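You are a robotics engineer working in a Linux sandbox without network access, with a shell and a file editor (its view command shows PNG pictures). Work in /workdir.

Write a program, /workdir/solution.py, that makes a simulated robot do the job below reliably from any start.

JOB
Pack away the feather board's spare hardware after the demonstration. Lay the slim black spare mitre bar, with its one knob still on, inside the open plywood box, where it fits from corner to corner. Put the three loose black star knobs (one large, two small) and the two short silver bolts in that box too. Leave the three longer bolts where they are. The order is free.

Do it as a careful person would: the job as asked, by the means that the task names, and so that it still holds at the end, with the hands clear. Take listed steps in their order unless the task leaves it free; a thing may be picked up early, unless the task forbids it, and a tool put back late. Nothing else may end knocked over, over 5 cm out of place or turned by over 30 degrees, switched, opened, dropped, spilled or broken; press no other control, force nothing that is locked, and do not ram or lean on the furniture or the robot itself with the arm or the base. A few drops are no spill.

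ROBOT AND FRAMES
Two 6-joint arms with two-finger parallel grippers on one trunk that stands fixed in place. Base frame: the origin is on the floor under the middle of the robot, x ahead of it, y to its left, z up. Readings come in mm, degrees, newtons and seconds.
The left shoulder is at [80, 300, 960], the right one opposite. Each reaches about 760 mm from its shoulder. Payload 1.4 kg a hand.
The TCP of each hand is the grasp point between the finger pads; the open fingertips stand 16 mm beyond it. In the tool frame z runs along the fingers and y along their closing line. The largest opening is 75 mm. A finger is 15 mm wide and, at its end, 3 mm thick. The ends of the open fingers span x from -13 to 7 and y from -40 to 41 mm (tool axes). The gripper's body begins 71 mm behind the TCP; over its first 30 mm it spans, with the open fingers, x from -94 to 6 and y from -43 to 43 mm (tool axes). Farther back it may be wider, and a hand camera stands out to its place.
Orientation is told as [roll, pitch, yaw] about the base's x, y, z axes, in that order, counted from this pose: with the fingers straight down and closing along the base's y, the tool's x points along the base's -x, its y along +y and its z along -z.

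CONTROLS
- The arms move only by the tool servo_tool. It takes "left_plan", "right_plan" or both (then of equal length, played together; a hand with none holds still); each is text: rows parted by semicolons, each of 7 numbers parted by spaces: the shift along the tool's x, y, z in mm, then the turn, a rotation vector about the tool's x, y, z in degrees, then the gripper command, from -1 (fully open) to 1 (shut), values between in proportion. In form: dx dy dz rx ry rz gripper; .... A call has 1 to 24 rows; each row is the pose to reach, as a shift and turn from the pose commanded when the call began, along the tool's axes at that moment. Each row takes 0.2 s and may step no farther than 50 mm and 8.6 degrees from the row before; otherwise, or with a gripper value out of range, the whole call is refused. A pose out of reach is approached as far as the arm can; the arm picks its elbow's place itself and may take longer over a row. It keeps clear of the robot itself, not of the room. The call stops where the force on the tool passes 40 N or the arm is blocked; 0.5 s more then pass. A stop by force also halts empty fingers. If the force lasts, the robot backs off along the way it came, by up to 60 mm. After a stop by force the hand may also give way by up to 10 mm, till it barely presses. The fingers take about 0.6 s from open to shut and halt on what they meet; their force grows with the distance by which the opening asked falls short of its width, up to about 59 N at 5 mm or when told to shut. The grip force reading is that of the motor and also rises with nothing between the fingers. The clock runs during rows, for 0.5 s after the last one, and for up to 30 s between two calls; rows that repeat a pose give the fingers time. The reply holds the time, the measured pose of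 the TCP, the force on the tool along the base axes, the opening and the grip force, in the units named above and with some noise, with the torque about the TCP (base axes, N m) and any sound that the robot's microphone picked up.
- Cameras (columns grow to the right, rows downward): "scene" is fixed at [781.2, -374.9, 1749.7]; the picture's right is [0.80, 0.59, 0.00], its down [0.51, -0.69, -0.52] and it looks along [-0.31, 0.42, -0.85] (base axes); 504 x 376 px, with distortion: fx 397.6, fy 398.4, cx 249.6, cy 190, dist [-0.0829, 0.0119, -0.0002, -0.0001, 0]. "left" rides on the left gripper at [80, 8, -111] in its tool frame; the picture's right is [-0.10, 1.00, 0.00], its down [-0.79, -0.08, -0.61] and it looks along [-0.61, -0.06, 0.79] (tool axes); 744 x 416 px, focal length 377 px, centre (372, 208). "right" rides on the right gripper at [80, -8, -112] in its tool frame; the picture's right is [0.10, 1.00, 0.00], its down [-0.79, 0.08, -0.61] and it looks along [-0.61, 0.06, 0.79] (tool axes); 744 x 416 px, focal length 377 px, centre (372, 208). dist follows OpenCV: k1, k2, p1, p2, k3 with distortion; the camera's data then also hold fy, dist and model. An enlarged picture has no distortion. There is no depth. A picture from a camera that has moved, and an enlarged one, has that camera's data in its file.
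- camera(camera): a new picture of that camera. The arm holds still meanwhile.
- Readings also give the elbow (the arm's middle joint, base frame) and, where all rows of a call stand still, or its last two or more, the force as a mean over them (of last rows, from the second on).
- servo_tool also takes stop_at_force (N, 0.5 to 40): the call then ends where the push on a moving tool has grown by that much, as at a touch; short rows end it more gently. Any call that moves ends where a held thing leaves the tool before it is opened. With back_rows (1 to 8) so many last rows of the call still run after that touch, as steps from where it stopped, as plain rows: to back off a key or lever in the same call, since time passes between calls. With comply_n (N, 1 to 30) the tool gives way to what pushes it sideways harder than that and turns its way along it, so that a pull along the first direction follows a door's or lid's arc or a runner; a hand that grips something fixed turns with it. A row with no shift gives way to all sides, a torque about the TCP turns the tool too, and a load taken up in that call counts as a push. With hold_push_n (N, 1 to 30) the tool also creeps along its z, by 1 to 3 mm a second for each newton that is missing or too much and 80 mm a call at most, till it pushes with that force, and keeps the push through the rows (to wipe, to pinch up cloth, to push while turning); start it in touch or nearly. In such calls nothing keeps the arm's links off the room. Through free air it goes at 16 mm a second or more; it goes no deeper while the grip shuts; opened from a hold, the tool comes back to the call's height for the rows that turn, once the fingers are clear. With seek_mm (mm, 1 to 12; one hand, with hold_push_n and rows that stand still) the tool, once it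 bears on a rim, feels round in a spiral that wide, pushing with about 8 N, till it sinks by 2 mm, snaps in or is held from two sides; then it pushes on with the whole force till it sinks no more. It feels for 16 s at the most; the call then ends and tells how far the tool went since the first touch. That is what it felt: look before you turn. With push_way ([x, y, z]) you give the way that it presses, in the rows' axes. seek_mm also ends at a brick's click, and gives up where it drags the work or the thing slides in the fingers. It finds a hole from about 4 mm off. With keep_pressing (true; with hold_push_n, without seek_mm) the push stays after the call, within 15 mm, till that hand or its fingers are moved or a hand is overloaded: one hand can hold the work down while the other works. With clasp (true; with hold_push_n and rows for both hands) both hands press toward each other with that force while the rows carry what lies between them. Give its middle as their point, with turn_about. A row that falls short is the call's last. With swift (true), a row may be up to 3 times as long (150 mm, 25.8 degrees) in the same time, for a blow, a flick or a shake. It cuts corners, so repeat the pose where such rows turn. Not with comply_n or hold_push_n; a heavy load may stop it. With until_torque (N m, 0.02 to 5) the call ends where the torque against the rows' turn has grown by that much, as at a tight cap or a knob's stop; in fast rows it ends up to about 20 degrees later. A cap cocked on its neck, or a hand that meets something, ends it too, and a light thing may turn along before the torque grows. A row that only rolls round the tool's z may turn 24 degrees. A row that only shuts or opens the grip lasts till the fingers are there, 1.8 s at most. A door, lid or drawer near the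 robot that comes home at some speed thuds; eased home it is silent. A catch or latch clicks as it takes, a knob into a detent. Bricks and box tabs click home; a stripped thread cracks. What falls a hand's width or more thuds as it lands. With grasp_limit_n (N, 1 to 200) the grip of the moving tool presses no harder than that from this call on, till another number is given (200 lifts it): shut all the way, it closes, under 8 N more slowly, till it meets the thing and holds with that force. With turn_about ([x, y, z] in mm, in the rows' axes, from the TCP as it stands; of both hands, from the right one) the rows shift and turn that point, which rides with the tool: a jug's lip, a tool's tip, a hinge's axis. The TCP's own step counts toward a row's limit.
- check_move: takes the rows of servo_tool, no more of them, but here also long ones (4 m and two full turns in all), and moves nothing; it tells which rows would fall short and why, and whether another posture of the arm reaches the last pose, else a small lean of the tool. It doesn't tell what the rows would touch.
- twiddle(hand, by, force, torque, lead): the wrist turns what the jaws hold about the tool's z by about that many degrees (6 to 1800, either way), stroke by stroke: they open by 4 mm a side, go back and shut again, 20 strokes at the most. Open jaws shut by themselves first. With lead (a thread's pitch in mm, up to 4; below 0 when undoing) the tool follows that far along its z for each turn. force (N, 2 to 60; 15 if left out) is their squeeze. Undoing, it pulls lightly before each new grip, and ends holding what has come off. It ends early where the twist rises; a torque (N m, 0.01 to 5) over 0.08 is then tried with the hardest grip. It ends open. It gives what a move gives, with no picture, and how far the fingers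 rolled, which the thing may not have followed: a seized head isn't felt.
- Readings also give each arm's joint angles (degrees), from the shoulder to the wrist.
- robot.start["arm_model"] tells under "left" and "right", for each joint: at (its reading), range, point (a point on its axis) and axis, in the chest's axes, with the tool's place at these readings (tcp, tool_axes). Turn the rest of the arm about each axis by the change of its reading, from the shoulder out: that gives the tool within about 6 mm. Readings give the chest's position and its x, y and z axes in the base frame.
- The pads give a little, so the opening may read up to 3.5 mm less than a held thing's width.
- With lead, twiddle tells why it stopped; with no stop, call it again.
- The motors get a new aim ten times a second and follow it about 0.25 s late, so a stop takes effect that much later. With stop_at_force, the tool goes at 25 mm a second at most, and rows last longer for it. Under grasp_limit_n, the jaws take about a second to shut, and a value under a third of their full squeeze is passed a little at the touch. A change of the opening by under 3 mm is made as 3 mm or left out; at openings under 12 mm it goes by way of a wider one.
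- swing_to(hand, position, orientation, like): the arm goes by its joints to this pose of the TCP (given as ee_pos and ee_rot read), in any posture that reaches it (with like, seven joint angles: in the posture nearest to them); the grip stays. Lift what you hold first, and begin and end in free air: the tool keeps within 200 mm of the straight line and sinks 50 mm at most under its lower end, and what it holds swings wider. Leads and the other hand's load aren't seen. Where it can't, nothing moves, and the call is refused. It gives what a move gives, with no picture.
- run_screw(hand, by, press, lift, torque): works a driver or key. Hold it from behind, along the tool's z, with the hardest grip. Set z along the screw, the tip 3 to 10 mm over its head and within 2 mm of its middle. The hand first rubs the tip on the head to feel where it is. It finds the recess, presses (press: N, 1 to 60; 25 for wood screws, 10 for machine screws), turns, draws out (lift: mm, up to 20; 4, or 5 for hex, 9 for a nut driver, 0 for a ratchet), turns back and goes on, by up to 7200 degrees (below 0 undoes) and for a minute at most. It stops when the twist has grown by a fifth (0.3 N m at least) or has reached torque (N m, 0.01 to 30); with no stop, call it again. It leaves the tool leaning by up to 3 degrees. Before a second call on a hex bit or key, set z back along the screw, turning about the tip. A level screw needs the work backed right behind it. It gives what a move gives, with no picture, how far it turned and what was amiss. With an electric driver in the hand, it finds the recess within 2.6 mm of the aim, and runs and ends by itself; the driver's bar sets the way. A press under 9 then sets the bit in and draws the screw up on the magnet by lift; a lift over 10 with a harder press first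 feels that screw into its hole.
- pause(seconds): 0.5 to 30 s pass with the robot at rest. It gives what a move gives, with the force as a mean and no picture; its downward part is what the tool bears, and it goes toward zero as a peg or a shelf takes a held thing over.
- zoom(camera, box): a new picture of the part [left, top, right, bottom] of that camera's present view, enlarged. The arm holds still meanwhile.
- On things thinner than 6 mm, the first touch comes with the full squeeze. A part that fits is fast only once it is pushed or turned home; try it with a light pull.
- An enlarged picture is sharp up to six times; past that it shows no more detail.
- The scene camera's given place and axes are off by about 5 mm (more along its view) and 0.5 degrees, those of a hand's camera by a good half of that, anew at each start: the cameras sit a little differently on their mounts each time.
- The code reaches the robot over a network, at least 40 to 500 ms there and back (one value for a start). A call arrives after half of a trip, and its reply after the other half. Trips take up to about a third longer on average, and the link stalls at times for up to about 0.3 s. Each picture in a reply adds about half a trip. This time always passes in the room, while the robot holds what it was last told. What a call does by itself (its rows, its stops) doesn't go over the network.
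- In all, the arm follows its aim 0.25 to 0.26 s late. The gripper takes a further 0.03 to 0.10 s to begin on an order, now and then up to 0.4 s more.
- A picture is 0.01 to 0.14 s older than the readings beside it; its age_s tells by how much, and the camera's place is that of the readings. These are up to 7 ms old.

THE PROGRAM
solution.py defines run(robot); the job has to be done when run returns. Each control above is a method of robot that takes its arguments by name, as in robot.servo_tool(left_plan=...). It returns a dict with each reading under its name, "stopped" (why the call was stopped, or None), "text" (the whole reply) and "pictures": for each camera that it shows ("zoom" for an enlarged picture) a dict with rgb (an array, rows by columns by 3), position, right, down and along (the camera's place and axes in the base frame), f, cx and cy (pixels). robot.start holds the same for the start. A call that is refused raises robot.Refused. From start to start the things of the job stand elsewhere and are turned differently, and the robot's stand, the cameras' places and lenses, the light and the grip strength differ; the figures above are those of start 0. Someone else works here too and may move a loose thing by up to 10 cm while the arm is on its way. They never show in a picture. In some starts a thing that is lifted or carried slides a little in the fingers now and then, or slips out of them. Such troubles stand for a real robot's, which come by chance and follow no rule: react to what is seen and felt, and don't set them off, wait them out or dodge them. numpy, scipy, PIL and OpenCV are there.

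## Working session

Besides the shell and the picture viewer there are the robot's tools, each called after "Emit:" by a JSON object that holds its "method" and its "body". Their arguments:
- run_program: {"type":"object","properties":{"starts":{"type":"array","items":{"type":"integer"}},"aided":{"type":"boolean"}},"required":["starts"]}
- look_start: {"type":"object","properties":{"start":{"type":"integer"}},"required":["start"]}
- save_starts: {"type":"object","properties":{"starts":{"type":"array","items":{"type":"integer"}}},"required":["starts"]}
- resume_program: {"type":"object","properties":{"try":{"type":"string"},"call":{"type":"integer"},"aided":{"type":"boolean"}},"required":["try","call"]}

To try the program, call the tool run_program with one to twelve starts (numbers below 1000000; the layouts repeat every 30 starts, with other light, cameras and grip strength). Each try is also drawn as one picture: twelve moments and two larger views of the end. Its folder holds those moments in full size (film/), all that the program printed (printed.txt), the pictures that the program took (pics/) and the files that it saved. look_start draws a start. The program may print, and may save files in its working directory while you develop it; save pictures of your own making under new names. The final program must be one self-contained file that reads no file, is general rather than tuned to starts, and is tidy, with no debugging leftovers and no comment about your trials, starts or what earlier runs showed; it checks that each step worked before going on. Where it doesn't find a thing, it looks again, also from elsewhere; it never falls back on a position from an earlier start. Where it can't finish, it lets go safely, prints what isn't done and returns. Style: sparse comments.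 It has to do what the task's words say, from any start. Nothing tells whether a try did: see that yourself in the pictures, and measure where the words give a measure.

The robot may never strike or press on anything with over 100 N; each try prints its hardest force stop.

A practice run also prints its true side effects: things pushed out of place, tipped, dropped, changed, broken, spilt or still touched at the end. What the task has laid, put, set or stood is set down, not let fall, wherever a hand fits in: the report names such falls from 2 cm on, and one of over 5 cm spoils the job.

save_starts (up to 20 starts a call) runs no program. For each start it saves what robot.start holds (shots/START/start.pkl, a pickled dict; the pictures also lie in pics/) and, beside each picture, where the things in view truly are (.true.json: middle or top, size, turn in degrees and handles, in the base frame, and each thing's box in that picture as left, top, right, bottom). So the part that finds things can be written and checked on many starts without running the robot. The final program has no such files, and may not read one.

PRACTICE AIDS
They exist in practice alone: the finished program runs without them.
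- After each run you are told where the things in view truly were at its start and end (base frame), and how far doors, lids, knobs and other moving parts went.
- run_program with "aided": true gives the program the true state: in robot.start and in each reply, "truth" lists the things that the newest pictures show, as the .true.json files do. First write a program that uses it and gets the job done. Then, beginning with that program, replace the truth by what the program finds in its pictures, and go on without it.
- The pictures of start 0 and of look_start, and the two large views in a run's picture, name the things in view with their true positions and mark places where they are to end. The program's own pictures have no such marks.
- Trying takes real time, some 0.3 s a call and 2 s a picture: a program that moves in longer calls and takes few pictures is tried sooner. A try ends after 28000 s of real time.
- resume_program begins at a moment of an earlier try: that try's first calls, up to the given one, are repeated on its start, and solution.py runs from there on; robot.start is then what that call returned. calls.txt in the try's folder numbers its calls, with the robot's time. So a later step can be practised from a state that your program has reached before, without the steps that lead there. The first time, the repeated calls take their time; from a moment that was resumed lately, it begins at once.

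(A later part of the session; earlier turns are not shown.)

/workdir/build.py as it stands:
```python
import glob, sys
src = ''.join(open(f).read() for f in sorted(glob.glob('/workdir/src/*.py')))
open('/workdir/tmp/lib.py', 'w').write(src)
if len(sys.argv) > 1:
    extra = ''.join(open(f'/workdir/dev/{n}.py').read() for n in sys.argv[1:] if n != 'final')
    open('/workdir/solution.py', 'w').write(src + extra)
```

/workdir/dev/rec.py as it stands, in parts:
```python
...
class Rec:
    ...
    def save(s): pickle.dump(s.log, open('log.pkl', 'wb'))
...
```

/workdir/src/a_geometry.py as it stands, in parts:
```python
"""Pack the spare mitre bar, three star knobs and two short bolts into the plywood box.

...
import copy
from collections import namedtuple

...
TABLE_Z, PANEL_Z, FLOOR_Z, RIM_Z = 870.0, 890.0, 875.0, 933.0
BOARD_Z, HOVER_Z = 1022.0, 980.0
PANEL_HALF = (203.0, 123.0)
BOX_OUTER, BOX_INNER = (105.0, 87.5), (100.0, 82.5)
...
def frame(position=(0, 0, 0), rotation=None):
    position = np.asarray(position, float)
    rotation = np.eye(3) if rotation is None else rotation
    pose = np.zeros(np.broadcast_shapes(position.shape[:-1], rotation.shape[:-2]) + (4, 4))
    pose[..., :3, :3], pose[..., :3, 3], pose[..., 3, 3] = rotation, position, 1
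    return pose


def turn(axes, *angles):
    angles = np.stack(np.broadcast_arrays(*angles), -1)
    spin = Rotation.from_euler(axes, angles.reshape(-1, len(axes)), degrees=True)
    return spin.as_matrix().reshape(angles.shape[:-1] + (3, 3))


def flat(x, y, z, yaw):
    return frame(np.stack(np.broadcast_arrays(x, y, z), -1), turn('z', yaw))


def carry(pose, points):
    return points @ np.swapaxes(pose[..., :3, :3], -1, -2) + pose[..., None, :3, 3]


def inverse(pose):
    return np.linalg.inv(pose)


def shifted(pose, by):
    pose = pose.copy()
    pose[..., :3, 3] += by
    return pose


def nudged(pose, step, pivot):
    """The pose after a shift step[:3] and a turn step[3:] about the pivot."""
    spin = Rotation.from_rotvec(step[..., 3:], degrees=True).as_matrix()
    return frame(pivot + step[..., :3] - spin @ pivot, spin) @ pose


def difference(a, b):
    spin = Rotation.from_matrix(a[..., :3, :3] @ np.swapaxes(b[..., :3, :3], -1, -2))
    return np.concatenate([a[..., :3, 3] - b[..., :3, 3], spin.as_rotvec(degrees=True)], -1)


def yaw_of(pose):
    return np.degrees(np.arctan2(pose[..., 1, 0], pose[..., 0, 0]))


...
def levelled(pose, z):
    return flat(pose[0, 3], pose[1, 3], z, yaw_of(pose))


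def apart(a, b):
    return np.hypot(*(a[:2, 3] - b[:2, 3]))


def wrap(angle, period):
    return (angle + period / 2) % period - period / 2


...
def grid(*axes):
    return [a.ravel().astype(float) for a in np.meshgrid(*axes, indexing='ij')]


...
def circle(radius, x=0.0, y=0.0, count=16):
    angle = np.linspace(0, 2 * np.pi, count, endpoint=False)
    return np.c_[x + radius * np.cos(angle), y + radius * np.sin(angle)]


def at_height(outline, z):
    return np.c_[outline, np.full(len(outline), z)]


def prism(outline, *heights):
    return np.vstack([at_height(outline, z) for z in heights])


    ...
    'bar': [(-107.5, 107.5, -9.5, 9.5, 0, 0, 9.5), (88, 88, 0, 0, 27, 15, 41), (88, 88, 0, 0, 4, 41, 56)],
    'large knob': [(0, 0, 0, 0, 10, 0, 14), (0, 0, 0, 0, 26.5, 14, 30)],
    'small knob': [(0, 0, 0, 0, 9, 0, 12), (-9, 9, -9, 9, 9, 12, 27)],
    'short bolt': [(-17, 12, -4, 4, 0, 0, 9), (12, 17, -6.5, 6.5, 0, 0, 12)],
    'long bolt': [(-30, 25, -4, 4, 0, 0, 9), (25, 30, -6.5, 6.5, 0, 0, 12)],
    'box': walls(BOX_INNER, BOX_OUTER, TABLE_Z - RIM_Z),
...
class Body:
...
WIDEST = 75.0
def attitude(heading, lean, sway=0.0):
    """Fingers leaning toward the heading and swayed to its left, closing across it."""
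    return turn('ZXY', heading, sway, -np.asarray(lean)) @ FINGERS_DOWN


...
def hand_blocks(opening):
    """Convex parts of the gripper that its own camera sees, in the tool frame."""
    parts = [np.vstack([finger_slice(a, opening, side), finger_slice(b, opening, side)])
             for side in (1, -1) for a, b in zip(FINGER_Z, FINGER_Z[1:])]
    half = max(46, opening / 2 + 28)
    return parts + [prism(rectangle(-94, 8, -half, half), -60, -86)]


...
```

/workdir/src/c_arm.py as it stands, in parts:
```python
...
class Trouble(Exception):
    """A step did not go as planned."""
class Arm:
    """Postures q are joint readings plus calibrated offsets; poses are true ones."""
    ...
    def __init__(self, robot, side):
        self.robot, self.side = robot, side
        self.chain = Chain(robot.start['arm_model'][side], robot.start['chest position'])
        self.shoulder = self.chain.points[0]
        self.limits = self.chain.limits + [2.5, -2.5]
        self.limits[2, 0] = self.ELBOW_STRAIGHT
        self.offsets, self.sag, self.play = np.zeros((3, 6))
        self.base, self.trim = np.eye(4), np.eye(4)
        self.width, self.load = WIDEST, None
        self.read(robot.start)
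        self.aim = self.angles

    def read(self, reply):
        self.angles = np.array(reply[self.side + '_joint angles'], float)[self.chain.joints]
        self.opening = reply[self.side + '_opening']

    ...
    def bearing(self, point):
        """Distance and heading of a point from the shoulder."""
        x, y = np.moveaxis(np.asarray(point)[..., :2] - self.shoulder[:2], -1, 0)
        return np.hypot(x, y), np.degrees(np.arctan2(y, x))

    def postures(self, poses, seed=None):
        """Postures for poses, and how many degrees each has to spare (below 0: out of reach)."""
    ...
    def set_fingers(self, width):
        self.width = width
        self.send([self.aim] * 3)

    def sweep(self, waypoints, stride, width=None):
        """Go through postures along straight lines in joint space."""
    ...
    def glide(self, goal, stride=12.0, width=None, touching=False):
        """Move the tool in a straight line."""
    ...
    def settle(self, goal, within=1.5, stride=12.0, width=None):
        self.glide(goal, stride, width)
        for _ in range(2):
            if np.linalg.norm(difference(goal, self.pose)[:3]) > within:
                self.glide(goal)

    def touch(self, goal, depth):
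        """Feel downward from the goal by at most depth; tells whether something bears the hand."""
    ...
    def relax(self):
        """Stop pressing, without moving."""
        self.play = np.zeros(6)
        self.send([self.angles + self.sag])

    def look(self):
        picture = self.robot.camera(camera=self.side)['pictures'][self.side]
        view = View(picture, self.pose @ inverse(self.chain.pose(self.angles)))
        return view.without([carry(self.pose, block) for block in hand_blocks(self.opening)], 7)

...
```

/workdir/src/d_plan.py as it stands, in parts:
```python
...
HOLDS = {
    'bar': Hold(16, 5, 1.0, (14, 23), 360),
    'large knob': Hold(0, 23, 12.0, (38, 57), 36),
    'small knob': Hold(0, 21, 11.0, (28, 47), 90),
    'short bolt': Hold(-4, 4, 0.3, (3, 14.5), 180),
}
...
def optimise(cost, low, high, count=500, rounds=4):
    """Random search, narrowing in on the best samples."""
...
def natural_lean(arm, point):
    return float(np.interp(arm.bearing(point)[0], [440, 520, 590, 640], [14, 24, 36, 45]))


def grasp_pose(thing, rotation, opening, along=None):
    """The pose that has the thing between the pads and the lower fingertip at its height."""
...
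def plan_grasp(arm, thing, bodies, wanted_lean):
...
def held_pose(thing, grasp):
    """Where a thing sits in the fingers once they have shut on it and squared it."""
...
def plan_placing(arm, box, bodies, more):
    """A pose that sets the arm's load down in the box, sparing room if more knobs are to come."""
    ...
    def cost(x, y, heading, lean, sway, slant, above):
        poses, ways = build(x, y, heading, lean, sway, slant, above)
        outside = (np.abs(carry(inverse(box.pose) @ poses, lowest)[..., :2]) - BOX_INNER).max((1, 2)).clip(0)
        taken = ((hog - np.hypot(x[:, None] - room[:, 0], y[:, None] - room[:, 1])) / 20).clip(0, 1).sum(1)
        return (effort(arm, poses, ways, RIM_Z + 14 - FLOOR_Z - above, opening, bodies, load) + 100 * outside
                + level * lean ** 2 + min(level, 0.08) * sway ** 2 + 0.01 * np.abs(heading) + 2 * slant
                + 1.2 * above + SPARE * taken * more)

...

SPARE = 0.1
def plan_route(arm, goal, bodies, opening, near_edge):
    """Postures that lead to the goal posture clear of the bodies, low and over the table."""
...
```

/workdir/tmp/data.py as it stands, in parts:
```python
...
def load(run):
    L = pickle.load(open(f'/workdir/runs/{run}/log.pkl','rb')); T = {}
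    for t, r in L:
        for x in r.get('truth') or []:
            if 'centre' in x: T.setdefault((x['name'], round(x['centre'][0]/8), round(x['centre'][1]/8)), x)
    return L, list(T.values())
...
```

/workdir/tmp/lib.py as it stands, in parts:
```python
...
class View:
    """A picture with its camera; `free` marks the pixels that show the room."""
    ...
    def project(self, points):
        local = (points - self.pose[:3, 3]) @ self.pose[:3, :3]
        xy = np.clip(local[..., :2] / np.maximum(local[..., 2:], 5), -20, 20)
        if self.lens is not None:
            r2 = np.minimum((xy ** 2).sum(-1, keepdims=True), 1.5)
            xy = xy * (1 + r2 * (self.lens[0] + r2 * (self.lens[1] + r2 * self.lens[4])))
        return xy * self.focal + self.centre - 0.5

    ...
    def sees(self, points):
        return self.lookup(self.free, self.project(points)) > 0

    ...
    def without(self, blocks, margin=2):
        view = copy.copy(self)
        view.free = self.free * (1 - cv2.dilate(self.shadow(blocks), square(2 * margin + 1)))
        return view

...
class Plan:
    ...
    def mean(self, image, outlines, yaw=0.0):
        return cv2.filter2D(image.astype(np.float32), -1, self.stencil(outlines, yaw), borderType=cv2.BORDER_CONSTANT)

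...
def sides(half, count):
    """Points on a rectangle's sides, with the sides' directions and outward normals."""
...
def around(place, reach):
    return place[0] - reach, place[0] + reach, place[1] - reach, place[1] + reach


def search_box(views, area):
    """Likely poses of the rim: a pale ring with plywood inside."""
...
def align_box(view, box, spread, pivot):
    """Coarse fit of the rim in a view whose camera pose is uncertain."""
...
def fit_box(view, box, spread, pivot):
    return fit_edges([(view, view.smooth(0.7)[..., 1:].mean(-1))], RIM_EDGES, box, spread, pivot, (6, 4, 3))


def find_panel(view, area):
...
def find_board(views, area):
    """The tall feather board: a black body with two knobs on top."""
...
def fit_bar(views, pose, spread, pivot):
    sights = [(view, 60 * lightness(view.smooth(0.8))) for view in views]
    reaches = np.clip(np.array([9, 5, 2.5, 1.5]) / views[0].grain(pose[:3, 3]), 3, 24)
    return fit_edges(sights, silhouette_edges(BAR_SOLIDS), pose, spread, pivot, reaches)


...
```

View /workdir/tmp/a.png

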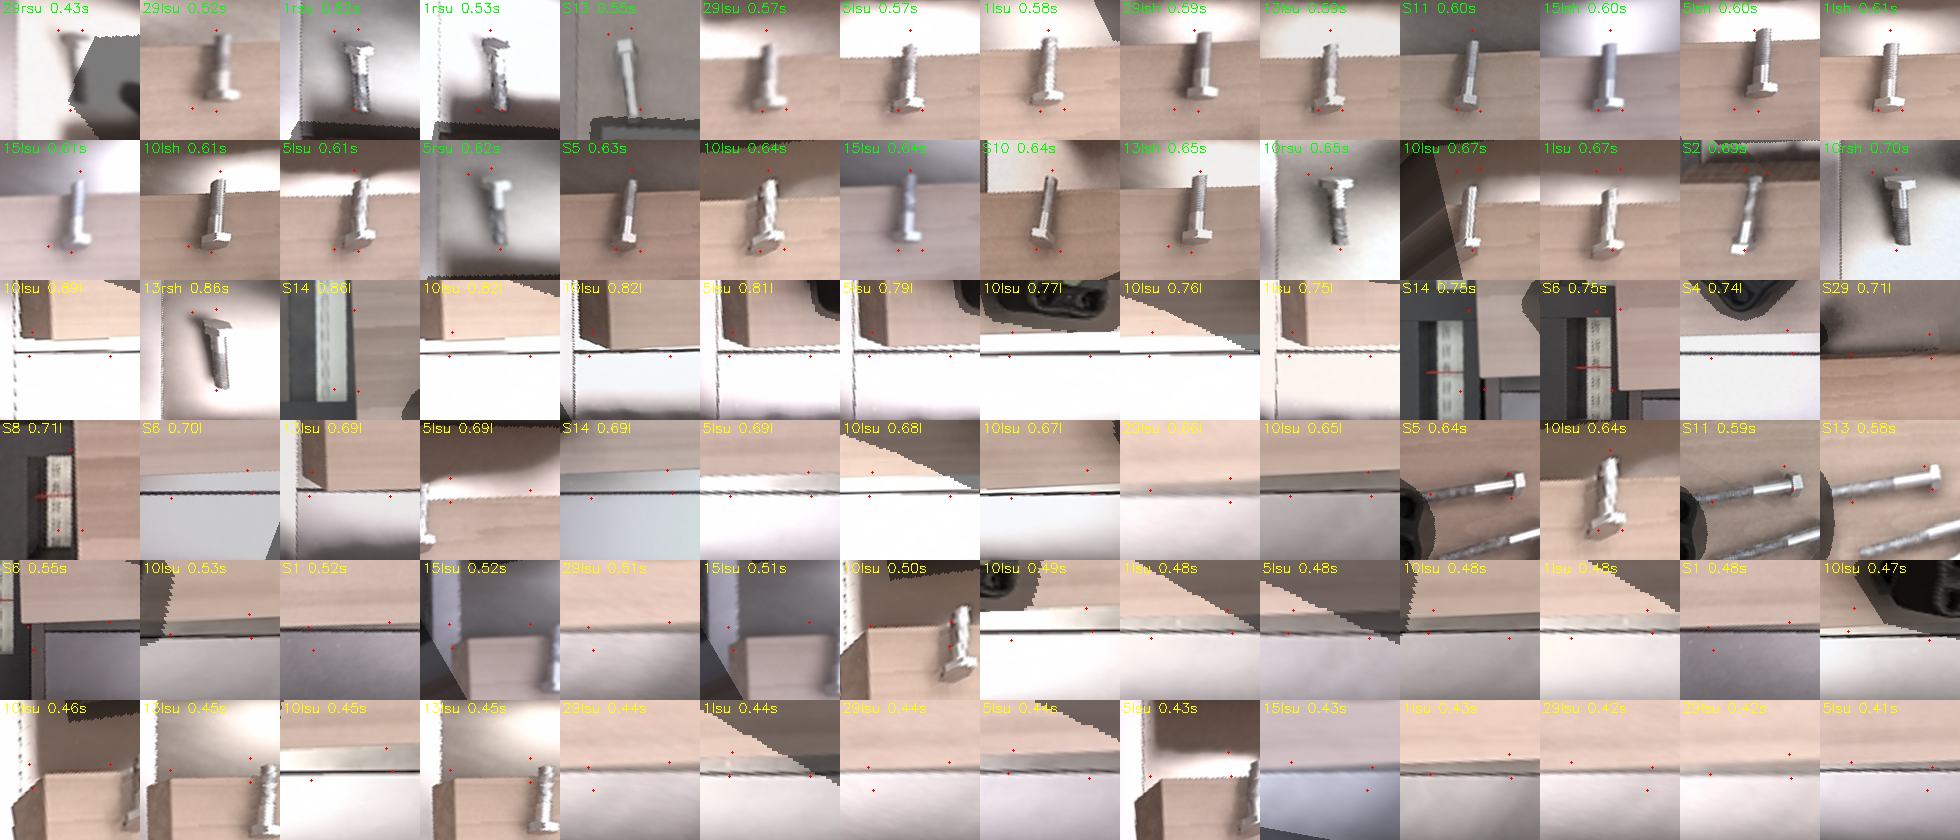

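```bash
cd /workdir && python3 - <<'EOF'
s=open('src/d_plan.py').read()
s=s.replace("SPARE = 0.1\n","").replace("SPARE * taken * more","0.12 * taken * more")
s=s.rstrip()+'''


def plan_view(arm, points, bodies, height, heading=0.0):
    """A pose at this height from which the hand's camera sees the points, from about the heading."""
    middle = points.mean(0)
    toward = arm.bearing(middle)[1]

    def build(turned, lean, back, aside):
        position = np.einsum('...ab,...b->...a', turn('z', toward + turned), np.stack([-back, aside, 0 * back], -1))
        return frame(position + [*middle[:2], height], attitude(toward + turned, lean))

    def cost(turned, lean, back, aside):
        poses = build(turned, lean, back, aside)
        q, spare = arm.postures(poses)
        cloud = arm.cloud(q, WIDEST, arm.load, 12)
        gap = np.min([body.gap(cloud, 60.0) for body in bodies], 0)
        return (150 * np.exp(-gap.clip(-20) / 12) - 100 * arm.eye.sees(carry(inverse(poses), points)).mean(1)
                + 0.3 * np.abs(turned - heading) + 0.08 * np.abs(back) + 0.05 * np.abs(aside)
                + np.where(spare > 0, 20 * np.exp(-np.abs(spare) / 4), 5000 - spare))

    best, least = optimise(cost, [-70, -10, -40, -50], [70, 50, 300, 50], 150)
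    if least > 20:
        raise Trouble(f'the {arm.side} camera finds no place to look from')
    return build(*best)


'''
open('src/d_plan.py','w').write(s)
s=open('src/c_arm.py').read()
s=s.replace("""        self.aim = self.angles

""","""        self.aim, self.way = self.angles, np.array([0.0, 0, 1])
        self.eye = View(robot.start['pictures'][side], inverse(self.chain.pose(self.angles))).without(hand_blocks(WIDEST), 7)

""",1)
open('src/c_arm.py','w').write(s)
EOF
cat > src/e_job.py <<'EOF'
# ---------------------------------------------------------------- the room

WANTED = ['bar', 'large knob', 'small knob', 'small knob', 'short bolt', 'short bolt']
FINDERS = {'bar': (find_bars, 8), 'knob': (find_knobs, 28), 'bolt': (find_bolts, 4)}
IN_REACH = (330, 800, -480, 520)


def family(kind):
    return kind.split()[-1]


def over(body, height):
    """The parts of a body above a height: those that can hide something lying there."""
    blocks = [np.vstack(body.blocks())] if body.kind == 'box' and height is not None else body.blocks()
    return [np.maximum(block, [-np.inf, -np.inf, height]) for block in blocks if block[:, 2].max() > height]


class Room:
    """What is known of the table. Packed things have their poses in the box's frame."""

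    def __init__(self):
        self.box = self.board = self.panel = None
        self.loose, self.packed, self.long_bolts = [], [], []

    @property
    def area(self):
        x, y = self.board.place[:2]
        return x - 132, x + 160, y - 185, self.panel.place[1] + PANEL_HALF[1] + 30

    def contents(self):
        return [Body(thing.kind, self.box.pose @ thing.pose, thing.solids) for thing in self.packed]

    def missing(self):
        return list((Counter(WANTED) - Counter(thing.kind for thing in self.packed)).elements())

    def bodies(self, but=None):
        """Everything that stands up from the table, with the rip fence and the far boards as blocks."""
        x, y = self.board.place[:2]
        fence = self.panel.place[1] + PANEL_HALF[1] + 45
        far = Body('furniture', np.eye(4), [(x - 220, x + 600, fence, fence + 300, 0, TABLE_Z, 965),
                                            (x + 170, x + 600, y + 40, y + 330, 0, TABLE_Z, 990)])
        return [body for body in [far, self.board, self.box] + self.long_bolts + self.loose + self.contents()
                if body is not but]

    def level(self, points):
        """Height of what lies under the points."""
        in_box, on_panel = ((np.abs(carry(inverse(body.pose), np.atleast_2d(points))[:, :2]) < half).all(1)
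                            for body, half in ((self.box, BOX_OUTER), (self.panel, np.add(PANEL_HALF, 4))))
        return np.where(in_box, FLOOR_Z, np.where(on_panel, PANEL_Z, TABLE_Z))

    def find(self, what, views, area, known, levels=(PANEL_Z, TABLE_Z)):
        """Rated things of a family within the area, apart from the known bodies."""
        finder, height = FINDERS[what]
        area = np.clip(area, *np.reshape(self.area, (2, 2)).repeat(2, 0).T) if FLOOR_Z not in levels else area
        spots = at_height(np.c_[tuple(grid(np.arange(*area[:2], 10), np.arange(*area[2:], 10)))], 0)
        found = []
        for z in levels:
            here = spots[self.level(spots) == z]
            if len(here):
                hiding = known + [self.board, self.panel] + [body for _, body in found]
                blocks = [block for body in hiding for block in over(body, z + height)]
                blocks += self.box.blocks() if z == FLOOR_Z else over(self.box, z + height)
                bounds = np.c_[here.min(0) - 10, here.max(0) + 10][:2].ravel()
                found += [(value, body) for value, body in finder([view.without(blocks, 3) for view in views], z, bounds)
                          if self.level(body.place)[0] == z]
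        return sorted(found, key=lambda pair: -pair[0])

    def notice(self, what, views):
        """Add loose things of a family that the views show and that are not known yet."""
        for value, body in self.find(what, views, self.area, self.loose + self.long_bolts):
            if body.kind == 'long bolt':
                if value > 0.88 and len(self.long_bolts) < 3:
                    self.long_bolts.append(body)
            elif sum(other.kind == body.kind for other in self.loose) < self.missing().count(body.kind):
                if body.kind != 'short bolt' or value > 0.5:
                    self.loose.append(body)


def best_rim(view, box, spread, pivot, rough=False):
    """Fit the rim near its last pose; if it is not there, wherever it has got to."""
    fits = [fit_box(view, align_box(view, box, spread, pivot) if rough else box, spread, pivot)]
    if fits[0].share < 0.8:
        for pose in [box] + search_box([view], around(box[:3, 3], 240)):
            pose = pose @ flat(0, 0, 0, 180 * round(yaw_of(inverse(pose) @ box) / 180))
            fits.append(fit_box(view, align_box(view, pose, np.maximum(spread, (7, 7, 4, 1, 1, 2)), pivot), spread, pivot))
    return max(fits, key=lambda fit: fit.share * fit.count)


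# ---------------------------------------------------------------- the job

class Job:
    def __init__(self, robot):
        self.robot, self.room = robot, Room()
        self.arms = [Arm(robot, side) for side in ('left', 'right')]
        self.busy, self.scene_error = None, np.eye(4)

    # ---- getting about

    def parking(self, arm):
        side = np.sign(arm.shoulder[1])
        return frame((250, 430 * side, 1030), attitude(30 * side, 10))

    def rise(self, arm):
        height = arm.pose[2, 3]
        if height < HOVER_Z - 8:
            arm.glide(shifted(arm.pose, arm.way * (HOVER_Z - height)))
        arm.trim = arm.base

    def travel(self, arm, pose, width=None):
        if self.busy not in (None, arm):
            self.park()
        self.busy = arm
        q, spare = arm.postures(pose[None])
        if spare[0] < -1:
            raise Trouble(f'the {arm.side} arm cannot reach')
        bodies = self.room.bodies() + [self.room.panel]
        opening = arm.opening if width is None else max(width, arm.opening)
        arm.sweep(plan_route(arm, q[0], bodies, opening, self.room.area[0]), 28 if arm.load is None else 18, width)

    def park(self):
        if self.busy:
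            self.rise(self.busy)
            self.travel(self.busy, self.parking(self.busy))
            self.busy = None

    def look_at(self, arm, points, height, heading=0.0):
        self.travel(arm, plan_view(arm, points, self.room.bodies(), height, heading), None if arm.load else WIDEST)
        return arm.look()

    # ---- looking

    def scene(self):
        return View(self.robot.camera(camera='scene')['pictures']['scene'], self.scene_error)

    def enlarge(self, wide, area):
        """The wide view, and enlarged pieces of it that cover the area with the same brightness."""
        pixels = wide.project(at_height(np.c_[tuple(grid(np.arange(*area[:2], 12), np.arange(*area[2:], 12)))], PANEL_Z))
        pixels, size, views = pixels[((pixels >= 0) & (pixels < wide.size)).all(1)], wide.size // 3, [wide]
        low, high = pixels.min(0) - 6, pixels.max(0) + 6
        counts = np.ceil((high - low - 16) / (size - 16)).astype(int).clip(1)
        for corner in zip(*grid(*map(np.linspace, low, high - size, counts))):
            left, top = corner = np.clip(corner, 0, wide.size - size).astype(int)
            if ((pixels > corner + 8) & (pixels < corner + size - 8)).all(1).sum() > 6:
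                reply = self.robot.zoom(camera='scene', box=[int(v) for v in (*corner, *(corner + size))])
                piece = View(reply['pictures']['zoom'], self.scene_error)
                piece.rgb *= np.median(wide.rgb[top:top + size[1], left:left + size[0]]) / np.median(piece.rgb)
                views.append(piece)
        return views

    def first_survey(self):
        room, wide = self.room, self.scene()
        spread = (20, 20, 20, 0.4, 0.4, 3)
        fits = [fit_box(wide, pose, spread, pose[:3, 3]) for pose in search_box([wide], IN_REACH)]
        fit = max(fits, key=lambda fit: fit.share, default=None)
        if fit is None or fit.share < 0.4:
            raise Trouble('the box is not to be seen')
        ray = fit.pose[:3, 3] - wide.pose[:3, 3]
        self.scene_error = frame(ray * (RIM_Z - fit.pose[2, 3]) / ray[2]) @ self.scene_error
        wide.pose = shifted(wide.pose, ray * (RIM_Z - fit.pose[2, 3]) / ray[2])
        room.box = Body('box', levelled(shifted(fit.pose, ray * (RIM_Z - fit.pose[2, 3]) / ray[2]), RIM_Z))
        views = self.enlarge(wide, (370, 740, -440, 480))
        room.board = find_board(views, (400, 900, -450, 0))
        if room.board is None:
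            raise Trouble('the tall feather board is not to be seen')
        room.panel = find_panel(wide.without(over(room.box, PANEL_Z) + room.board.blocks()), (300, 1000, -100, 600))
        if room.panel is None:
            raise Trouble('the panel is not to be seen')
        room.notice('bar', [wide])
        room.notice('knob', views)
        room.notice('bolt', views)

    def calibrate(self, arm):
        """Learn the arm's reading errors from views of the box's rim."""
        sightings = []
        for height, heading in ((1100, 0), (1030, 25), (1060, -25), (1010, 0), (1130, 10)):
            rim = carry(self.room.box.pose, sides(BOX_OUTER, 8)[0])
            view = self.look_at(arm, rim, height, heading)
            spread = (4, 4, 4, 1, 1, 1) if sightings else (9, 9, 9, 3, 3, 3)
            fit = best_rim(view, self.room.box.pose, spread, arm.pose[:3, 3], True)
            if self.check_box():
                sightings = []
            elif fit.share > 0.8 and fit.count > 100:
                sightings.append((arm.angles, self.room.box.pose @ inverse(fit.pose) @ arm.pose))
                note('cal', arm.side, arm.pose[:3, 3], fit.share, fit.count, difference(sightings[-1][1], arm.pose))
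                arm.calibrate(sightings)
                if len(sightings) == 3:
                    break
        if not sightings:
            raise Trouble(f'the {arm.side} camera does not find the box')
        arm.calibrated = True

    def move_box(self, seen):
        """Take over a seen pose of the box if it differs by more than the cameras do."""
        box = self.room.box
        moved = apart(seen, box.pose) > 13 or abs(yaw_of(inverse(box.pose) @ seen)) > 4
        if moved:
            note('box moved', box.place, seen[:3, 3])
            box.pose = levelled(seen, RIM_Z)
        return moved

    def check_box(self):
        """Follow the box with the scene camera; tells whether it has moved."""
        box = self.room.box.pose
        fit = best_rim(self.scene(), box, (5, 5, 0.3, 0.1, 0.1, 2), box[:3, 3])
        return fit.share > 0.5 and self.move_box(fit.pose)

    def sight_box(self, arm, view):
        """Set the arm's pose right by the rim as its camera sees it; tells whether the box has moved."""
        if arm.load:
            view = view.without(Body('', arm.pose @ arm.load.pose, arm.load.solids).blocks(), 8)
        fit = best_rim(view, self.room.box.pose, (4, 4, 4, 1, 1, 1), arm.pose[:3, 3])
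        note('rim', fit.share, fit.count, difference(self.room.box.pose @ inverse(fit.pose) @ arm.pose, arm.pose))
        if fit.share < 0.7 or fit.count < 50:
            raise Trouble('the box is not where it was')
        moved = self.move_box(fit.pose)
        arm.trim = self.room.box.pose @ inverse(fit.pose) @ arm.trim
        return moved

    def spot(self, view, thing, reach):
        """The thing of this family that the view shows nearest to where it was."""
        room = self.room
        known = [body for body in room.loose + room.long_bolts if body is not thing]
        if thing.kind == 'bar':
            view = view.without([block for body in known + [room.box] for block in over(body, thing.place[2] + 8)])
            fit = fit_bar([view], thing.pose, (6, 6, 0.5, 0.2, 0.2, 3), thing.place)
            note('bar fit', fit.share, fit.count)
            if fit.share > 0.7 and fit.count > 60:
                return Body('bar', levelled(fit.pose, thing.place[2]))
            reach += 110
        found = room.find(family(thing.kind), [view], around(thing.place, reach), known,
                          (PANEL_Z, TABLE_Z) if reach > 40 else (thing.place[2],))
        note('found', [(round(value, 2), body.kind, body.place.round()) for value, body in found])
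        found = [(value - apart(body.pose, thing.pose) / 200, body) for value, body in found if body.kind in HOLDS]
        return max(found, key=lambda pair: pair[0], default=(0, None))[1]

    def inspect(self, arm, thing):
        """Look at a thing from near by, and around it if it is gone."""
        for height, heading, reach in ((110, 0, 35), (190, 0, 130), (170, 30, 130), (170, -30, 130)):
            view = self.look_at(arm, thing.place + prism(circle(0.7 * reach), 0, 30), thing.place[2] + height, heading)
            seen = self.spot(view, thing, reach)
            if seen:
                thing.__dict__.update(seen.__dict__)
                return
        self.room.loose.remove(thing)
        raise Trouble(f'the {thing.kind} is not where it was seen')

    def search(self, kind):
        """Look for a thing of this kind: with the scene camera, then over the table with the hands' cameras."""
        room = self.room
        x0, x1, y0, y1 = room.area
        for heading in (0, 30, -30):
            for y in (y0 + 90, y1 - 130, y0 + 230, y1 - 300):
                arm = self.ready(self.arms[y < room.box.place[1]])
                patch = at_height(np.c_[tuple(grid(np.linspace(x0, x0 + 170, 5), np.linspace(y - 90, y + 90, 5)))], PANEL_Z)
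                room.notice(family(kind), [self.look_at(arm, patch, 1085, heading)])
                if any(thing.kind == kind for thing in room.loose):
                    return
        raise Trouble(f'no {kind} is to be seen')

    def ready(self, arm):
        if not arm.calibrated:
            self.calibrate(arm)
        return arm

    # ---- handling

    def lower(self, arm, goal, step):
        """Go down to the goal a step at a time; tells whether it got there unhindered."""
        start = arm.pose
        count = int(np.ceil(np.linalg.norm(goal[:3, 3] - start[:3, 3]) / step))
        for share in np.linspace(0, 1, count + 1)[1:]:
            below = nudged(start, share * difference(goal, start), start[:3, 3])
            arm.glide(below, 6.0, touching=True)
            note('  lower', below[2, 3], difference(arm.pose, below)[:3])
            if arm.pose[2, 3] - below[2, 3] > 5:
                return False
        return True

    def aim(self, arm, thing, pose, opening):
        """The grasp pose, set right by another look at the thing."""
        seen = self.spot(arm.look(), thing, 25)
        if seen is None:
            raise Trouble(f'the {thing.kind} has moved')
        period = min(HOLDS[thing.kind].period, 180)
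        turned, moved = wrap(yaw_of(seen.pose) - yaw_of(thing.pose), period), apart(seen.pose, thing.pose)
        note('aim', seen.place - thing.place, turned, check(self, seen))
        thing.pose = seen.pose
        if moved > 18 or abs(turned) > 20:
            raise Trouble(f'the {thing.kind} has moved')
        return grasp_pose(thing, turn('z', turned * (thing.kind == 'bar')) @ pose[:3, :3], opening)

    def pick(self, arm, thing):
        room, hold = self.room, HOLDS[thing.kind]
        lean = natural_lean(arm, room.box.place)
        if thing.kind == 'bar':
            lean = max(lean, natural_lean(arm, thing.place))
        pose, way, opening, cost = plan_grasp(arm, thing, room.bodies(thing) + [room.panel] * int(thing.place[2] < PANEL_Z), lean)
        note('grasp', thing.kind, check(self, thing), 'cost', round(cost), angles_of(pose), opening)
        if cost > 400:
            raise Trouble(f'the {arm.side} hand cannot get at the {thing.kind}')
        self.travel(arm, shifted(pose, way * (HOVER_Z - pose[2, 3])), opening)
        arm.way = way
        arm.settle(shifted(pose, 32 * way), 3)
        pose = self.aim(arm, thing, pose, opening)
        arm.settle(shifted(pose, 30 * way))
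        if family(thing.kind) == 'knob':
            if not self.lower(arm, pose, 16):
                raise Trouble(f'the fingers meet something at the {thing.kind}')
            arm.settle(pose, 2.5)
        else:
            self.lower(arm, shifted(pose, 5 * way), 26)
            if not arm.touch(shifted(pose, [0, 0, 4]), 20) or arm.pose[2, 3] > pose[2, 3] + 12:
                raise Trouble(f'the fingers do not get down beside the {thing.kind}')
            arm.relax()
            note('touched', difference(arm.pose, pose))
            arm.trim = shifted(arm.trim, [0, 0, pose[2, 3] - hold.tips - arm.pose[2, 3]])
            pose = self.aim(arm, thing, arm.pose, opening)
            off = (pose[:3, 3] - arm.pose[:3, 3]) @ pose[:3, :3]
            note('off', off)
            if abs(off[0]) > 3 or abs(off[1]) > 4:
                arm.settle(shifted(pose, [0, 0, 4]))
                arm.touch(shifted(pose, [0, 0, 2]), 12)
                arm.relax()
        sink = (opening - hold.widths[0]) / 2 * abs(pose[2, 1])
        arm.glide(shifted(arm.pose, [0, 0, -sink]), width=0, touching=True)
        arm.set_fingers(0)
        note('gripped', arm.opening, difference(arm.pose, pose))
        if not hold.widths[0] <= arm.opening <= hold.widths[1]:
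            arm.set_fingers(opening)
            raise Trouble(f'the fingers missed the {thing.kind}')
        arm.load = Body(thing.kind, held_pose(thing, arm.pose))
        room.loose.remove(thing)
        arm.glide(shifted(arm.pose, 12 * way), 4)
        self.rise(arm)

    def place(self, arm):
        room, kind = self.room, arm.load.kind
        more = sum(family(other) == 'knob' for other in room.missing()) > 1 and kind != 'bar'
        for _ in range(3):
            pose, way, opening, cost = plan_placing(arm, room.box, room.bodies() + [room.panel], more)
            note('placing', kind, 'cost', round(cost), angles_of(pose), (inverse(room.box.pose) @ pose @ arm.load.pose)[:3, 3])
            if cost > 600:
                raise Trouble(f'the {arm.side} hand finds no room for the {kind}')
            self.travel(arm, shifted(pose, way * (HOVER_Z - pose[2, 3])))
            arm.way = way
            if not self.sight_box(arm, arm.look()):
                break
        arm.settle(shifted(pose, way * (RIM_Z + 8 - FLOOR_Z)), 2)
        if self.sight_box(arm, arm.look()):
            raise Trouble('the box has moved')
        arm.settle(shifted(pose, way * (RIM_Z + 6 - FLOOR_Z)))
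        if self.lower(arm, shifted(pose, 6 * way), 15):
            arm.touch(shifted(pose, [0, 0, 4]), 4 if kind == 'short bolt' else 16)
        note('down', difference(arm.pose, pose))
        arm.look()
        if arm.pose[2, 3] > pose[2, 3] + 16:
            raise Trouble(f'the {kind} does not go down into the box')
        arm.relax()
        resting = levelled(arm.pose @ arm.load.pose, FLOOR_Z)
        arm.set_fingers(opening)
        room.packed.append(Body(kind, inverse(room.box.pose) @ resting))
        arm.load = None
        self.rise(arm)
        arm.look()
        note('placed', check(self, Body(kind, resting)))

    def work(self):
        room = self.room
        for arm in self.arms:
            arm.glide(shifted(arm.pose, [0, 0, 95]), 25)
            arm.sweep(arm.postures(self.parking(arm)[None])[0], 32)
        self.first_survey()
        note('box', check(self, room.box), 'board', room.board.place, yaw_of(room.board.pose), 'panel', room.panel.place)
        for body in room.loose + room.long_bolts:
            note('  ', body.kind, check(self, body))
        troubles = 0
        while room.missing() and troubles < 4:
            try:
                if not (self.busy and self.busy.load):
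                    kind = room.missing()[0]
                    if not any(thing.kind == kind for thing in room.loose):
                        self.search(kind)
                    thing = max((thing for thing in room.loose if thing.kind == kind), key=lambda thing: thing.place[1])
                    arm = self.ready(self.arms[int(thing.place[1] < room.box.place[1])])
                    self.inspect(arm, thing)
                    self.check_box()
                    self.pick(arm, thing)
                self.place(self.busy)
            except Trouble as trouble:
                note('TROUBLE', trouble)
                troubles += 1
                arm = self.busy
                if arm.load and arm.opening < HOLDS[arm.load.kind].widths[0]:
                    arm.load = None
                self.rise(arm)
                self.check_box()
        self.park()
EOF
sed -i 's/^from collections import namedtuple/from collections import Counter, namedtuple/' src/a_geometry.py
sed -i 's/self.width, self.load = WIDEST, None/self.width, self.load, self.calibrated = WIDEST, None, False/' src/c_arm.py
sed -i 's/self.arms\[y < room/self.arms[int(y < room.box.place[1])]) #/; s/\]) #.*$/])/' src/e_job.py; grep -n "self.ready(self.arms" src/e_job.py
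cat > dev/main.py <<'EOF'


NAMES = {'bar': 'spare mitre bar', 'large knob': 'large star knob', 'small knob': 'small four-lobed knob', 'short bolt': 'short hex bolt', 'long bolt': 'hex bolt', 'box': 'plywood box'}
def angles_of(p):
    x, y, z = p[:3, :3].T
    return np.degrees([np.arctan2(-y[0], y[1]), np.arctan2(-x[2], -z[2]), np.arcsin(y[2])]).round()
def check(job, body):
    T = [t for e in job.robot.log[::-1] for t in (e[2].get('truth') or []) if t['name'] == NAMES[body.kind] and 'centre' in t and np.hypot(*(body.place[:2] - t['centre'][:2])) < 40]
    if not T: return f'{body.place.round()} yaw {yaw_of(body.pose):.0f}'
    t = T[0]
    return f"{body.place.round()} yaw {yaw_of(body.pose):.0f} err {(body.place[:2] - t['centre'][:2]).round(1)} true yaw {t['yaw']:.0f} tilt {t.get('tilt')} z {t.get('foot_top_z')}"
def run(robot):
    global note
    robot = Rec(robot); plain = note
    note = lambda *a: plain(f'[{len(robot.log) - 1}]', *[round(float(x), 2) if isinstance(x, (float, np.floating)) else x for x in a])
    job = Job(robot)
    try: job.work()
    except Exception: note(traceback.format_exc())
    robot.save()
EOF
python3 build.py rec main && python3 -c "import solution"
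```

```text
253:                arm = self.ready(self.arms[int(y < room.box.place[1])])
384:                    arm = self.ready(self.arms[int(thing.place[1] < room.box.place[1])])
```

Emit:
{"method": "run_program", "body": {"starts": [0], "aided": true}}

```text
start 0: the program ran to its end; ended at 110 s after 94 calls; force stops 0; side effects: none; picture: runs/011_start0/film.png
truly, at the start (base frame, mm): spare mitre bar middle [589.0, 127.0, 918.0], turned 144.0 degrees; plywood box top [510.0, -70.0, 875.0], turned 90.0 degrees; large star knob middle [577.0, 210.0, 905.0], turned 110.0 degrees; plywood box middle [510.0, -70.0, 901.0], turned 90.0 degrees; small four-lobed knob middle [458.0, -330.0, 883.0], turned 56.0 degrees; small four-lobed knob middle [589.0, 298.0, 903.0], turned 71.0 degrees; short hex bolt middle [462.0, 103.0, 894.0], turned 179.0 degrees; short hex bolt middle [452.0, -218.0, 874.0], turned -180.0 degrees; threaded star knob middle [518.0, 178.0, 918.0], turned 144.0 degrees; fence lock lever middle [277.0, 438.0, 772.0], turned to -0.0 degrees (shut 0.0, open 70.0); tall board far knob middle [570.0, -227.0, 1013.0], turned to 0.0 degrees (shut 0.0, open 270.0); walnut panel middle [627.0, 208.0, 880.0], turned 88.0 degrees; hex bolt middle [635.0, 183.0, 894.0], turned -94.0 degrees; hex bolt middle [658.0, 230.0, 894.0], turned -116.0 degrees; hex bolt middle [652.0, 210.0, 894.0], turned -102.0 degrees; tall board comb middle [696.0, -262.0, 939.0], slid to 0.0 (shut 0.0, open 9.0)
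truly, at the end (base frame, mm): spare mitre bar middle [589.0, 127.0, 918.0], turned 144.0 degrees; plywood box top [510.0, -70.0, 875.0], turned 90.0 degrees; large star knob middle [577.0, 210.0, 905.0], turned 110.0 degrees; plywood box middle [510.0, -70.0, 901.0], turned 90.0 degrees; small four-lobed knob middle [458.0, -330.0, 883.0], turned 56.0 degrees; small four-lobed knob middle [589.0, 298.0, 903.0], turned 71.0 degrees; short hex bolt middle [462.0, 103.0, 894.0], turned 179.0 degrees; short hex bolt middle [452.0, -218.0, 874.0], turned -180.0 degrees; fence lock lever middle [277.0, 438.0, 772.0], turned to -0.0 degrees (shut 0.0, open 70.0); tall board far knob middle [570.0, -227.0, 1013.0], turned to 0.0 degrees (shut 0.0, open 270.0); threaded star knob middle [518.0, 178.0, 918.0], turned 144.0 degrees; plywood board middle [594.0, 553.0, 879.0], turned 90.0 degrees; teal board fifth feather middle [515.0, 683.0, 880.0], turned to 0.0 degrees (shut 0.0, open 14.0); teal board fourth feather middle [539.0, 683.0, 880.0], turned to 0.0 degrees (shut 0.0, open 14.0); teal board third feather middle [563.0, 683.0, 880.0], turned to 0.0 degrees (shut 0.0, open 14.0)
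truly, parts that move: fence lock lever turns from 0 (shut) to 70 (open) degrees: -0 at the start, -0 to -0 on the way, -0 at the end; tall board far knob turns from 0 (shut) to 270 (open) degrees: 0 at the start, 0 to 0 on the way, 0 at the end; tall board comb slides from 0 (shut) to 9 (open) mm: 0 at the start, 0 to 0 on the way, 0 at the end; hold-down arm turns from 0 (shut) to 60 (open) degrees: -0 at the start, -0 to -0 on the way, -0 at the end; tall board near knob turns from 0 (shut) to 270 (open) degrees: 0 at the start, 0 to 0 on the way, 0 at the end; teal board fifth feather turns from 0 (shut) to 14 (open) degrees: 0 at the start, 0 to 0 on the way, 0 at the end; teal board fourth feather turns from 0 (shut) to 14 (open) degrees: 0 at the start, 0 to 0 on the way, 0 at the end; teal board third feather turns from 0 (shut) to 14 (open) degrees: 0 at the start, 0 to 0 on the way, 0 at the end
```

```bash
cd /workdir
cat runs/011_start0/notes.txt; ls runs/011_start0/pics/*.png | tr '\n' ' ' | sed 's/runs.011_start0.pics.//g'
```

```text
[14] box [511. -69. 933.] yaw 90 err [0.8 0.8] true yaw 90 tilt 0 z [870.0, 933.0] board [ 570. -226. 1022.] 0.0 panel [629.5 205.4 890. ]
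[14]    bar [591. 125. 890.] yaw 144 err [ 2.4 -1.5] true yaw 144 tilt 0 z [890.0, 946.0]
[14]    small knob [ 458. -328.  870.] yaw 6 err [-0.4  1.8] true yaw 56 tilt 0 z [870.0, 897.0]
[14]    large knob [580. 208. 890.] yaw 38 err [ 3.  -1.8] true yaw 110 tilt 0 z [890.0, 920.0]
[14]    small knob [593. 294. 890.] yaw 24 err [ 3.8 -4.2] true yaw 71 tilt 0 z [890.0, 917.0]
[14]    short bolt [ 453. -216.  870.] yaw -99 err [1.4 1.6] true yaw -180 tilt 95 z [865.0, 884.0]
[14]    short bolt [464. 104. 890.] yaw 102 err [2.  1.2] true yaw 179 tilt 95 z [884.0, 904.0]
[14]    long bolt [654. 208. 890.] yaw -15 err [19.2 25.4] true yaw -94 tilt 93 z [885.0, 904.0]
[14]    long bolt [658. 227. 890.] yaw -30 err [ 0.  -2.6] true yaw -116 tilt 93 z [885.0, 904.0]
[14]    long bolt [636. 178. 890.] yaw -12 err [ 1. -5.] true yaw -94 tilt 93 z [885.0, 904.0]
[17] cal left [ 356.6   56.9 1098.8] 1.0 263 [ 3.2  3.7 -4.3  3.  -0.6 -2.6]
[20] cal left [ 372.6  -17.4 1032.5] 0.99 282 [ 2.7  0.  -0.3  0.1  0.  -0.1]
[23] cal left [ 425.3   91.3 1058.3] 1.0 288 [-1.5 -2.7  0.3  0.2  0.4 -0. ]
[25] bar fit 0.93 140
[26] grasp bar [590. 131. 890.] yaw 145 err [1.4 4.5] true yaw 144 tilt 0 z [890.0, 946.0] cost 6 [-35.  35.   4.] 34.23
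[31] bar fit 0.73 119
[31] aim [-0.7 -1.7  0. ] -0.37 [590. 130. 890.] yaw 144 err [0.7 2.7] true yaw 144 tilt 0 z [890.0, 946.0]
[33]   lower 925.86 [0.1 0.7 1.6]
[34]   lower 913.94 [-0.6  1.2  0.6]
[37] touched [ 2.1  0.5  0.8 -0.4 -0.8  0.1]
[38] bar fit 0.24 21
[38] found []
[38] TROUBLE the bar has moved
[42] bar fit 0.91 138
[43] grasp bar [588. 129. 890.] yaw 144 err [-0.7  2. ] true yaw 144 tilt 0 z [890.0, 946.0] cost 4 [-36.  35.   5.] 40.31
[46] bar fit 0.79 142
[46] aim [ 0.7 -1.5  0. ] -0.56 [589. 128. 890.] yaw 144 err [-0.   0.5] true yaw 144 tilt 0 z [890.0, 946.0]
[50]   lower 926.72 [-1.1  1.3  2.1]
[51]   lower 914.53 [-1.3  0.1  2.6]
[53] touched [-0.6  1.6  4.6 -0.1 -0.5 -0.1]
[54] bar fit 0.26 20
[54] found []
[54] TROUBLE the bar has moved
[58] bar fit 0.93 147
[59] grasp bar [588. 129. 890.] yaw 144 err [-1.4  2.5] true yaw 144 tilt 0 z [890.0, 946.0] cost 5 [-36.  35.   6.] 42.29
[62] bar fit 0.8 146
[62] aim [ 1.5 -1.9  0. ] -0.39 [589. 128. 890.] yaw 144 err [0.2 0.6] true yaw 144 tilt 0 z [890.0, 946.0]
[65]   lower 927.71 [-0.1 -0.2  0.4]
[66]   lower 914.95 [ 0.8 -0.4  0.6]
[70] touched [ 1.9 -0.4 -2.2 -0.4 -0.8  0.1]
[71] bar fit 0.47 27
[71] found []
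[71] TROUBLE the bar has moved
[75] bar fit 0.92 142
[76] grasp bar [588. 129. 890.] yaw 144 err [-0.7  2.5] true yaw 144 tilt 0 z [890.0, 946.0] cost 5 [-36.  35.   4.] 37.29
[81] bar fit 0.79 143
[81] aim [ 0.9 -1.7  0. ] -0.37 [589. 128. 890.] yaw 144 err [0.2 0.7] true yaw 144 tilt 0 z [890.0, 946.0]
[85]   lower 924.82 [-0.9  0.2  0.8]
[86]   lower 913.92 [-1.8  0.2  1.1]
[90] touched [-0.9  1.4 -2.6 -0.1  0.   0.1]
[91] bar fit 0.4 26
[91] found []
[91] TROUBLE the bar has moved
000_left.png 000_right.png 000_scene.png 006_scene.png 007_zoom.png 008_zoom.png 009_zoom.png 010_zoom.png 011_zoom.png 012_zoom.png 013_zoom.png 014_zoom.png 015_zoom.png 018_left.png 019_scene.png 021_left.png 022_scene.png 024_left.png 025_scene.png 027_left.png 028_scene.png 034_left.png 042_left.png 045_scene.png 047_left.png 048_scene.png 051_left.png 061_left.png 064_scene.png 066_left.png 067_scene.png 070_left.png 081_left.png 084_scene.png 086_left.png 087_scene.png 093_left.png 104_left.png 107_scene.png 
```

```bash
cd /workdir && cat > tmp/mo.py <<'EOF'
import sys; from data import *
run=sys.argv[1]; ims=[]
for n in sys.argv[2:]:
    f=glob.glob(f'/workdir/runs/{run}/pics/{int(n):03d}_*.png')[0]; im=np.array(Image.open(f).convert('RGB'))
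    if 'left' in f or 'right' in f: im=im[::-1,::-1]
    im=(255*(im/255)**.75).astype(np.uint8).copy(); cv2.putText(im,n,(5,20),0,.7,(255,255,0),2); ims.append(im)
save(ims,min(3,len(ims)) if len(ims)!=4 else 2,width=min(1900,744*min(3,len(ims))) if len(ims)!=4 else None)
EOF
cd tmp && python3 mo.py 011_start0 18 21 24 27 34 42
```

```text
(no output)
```

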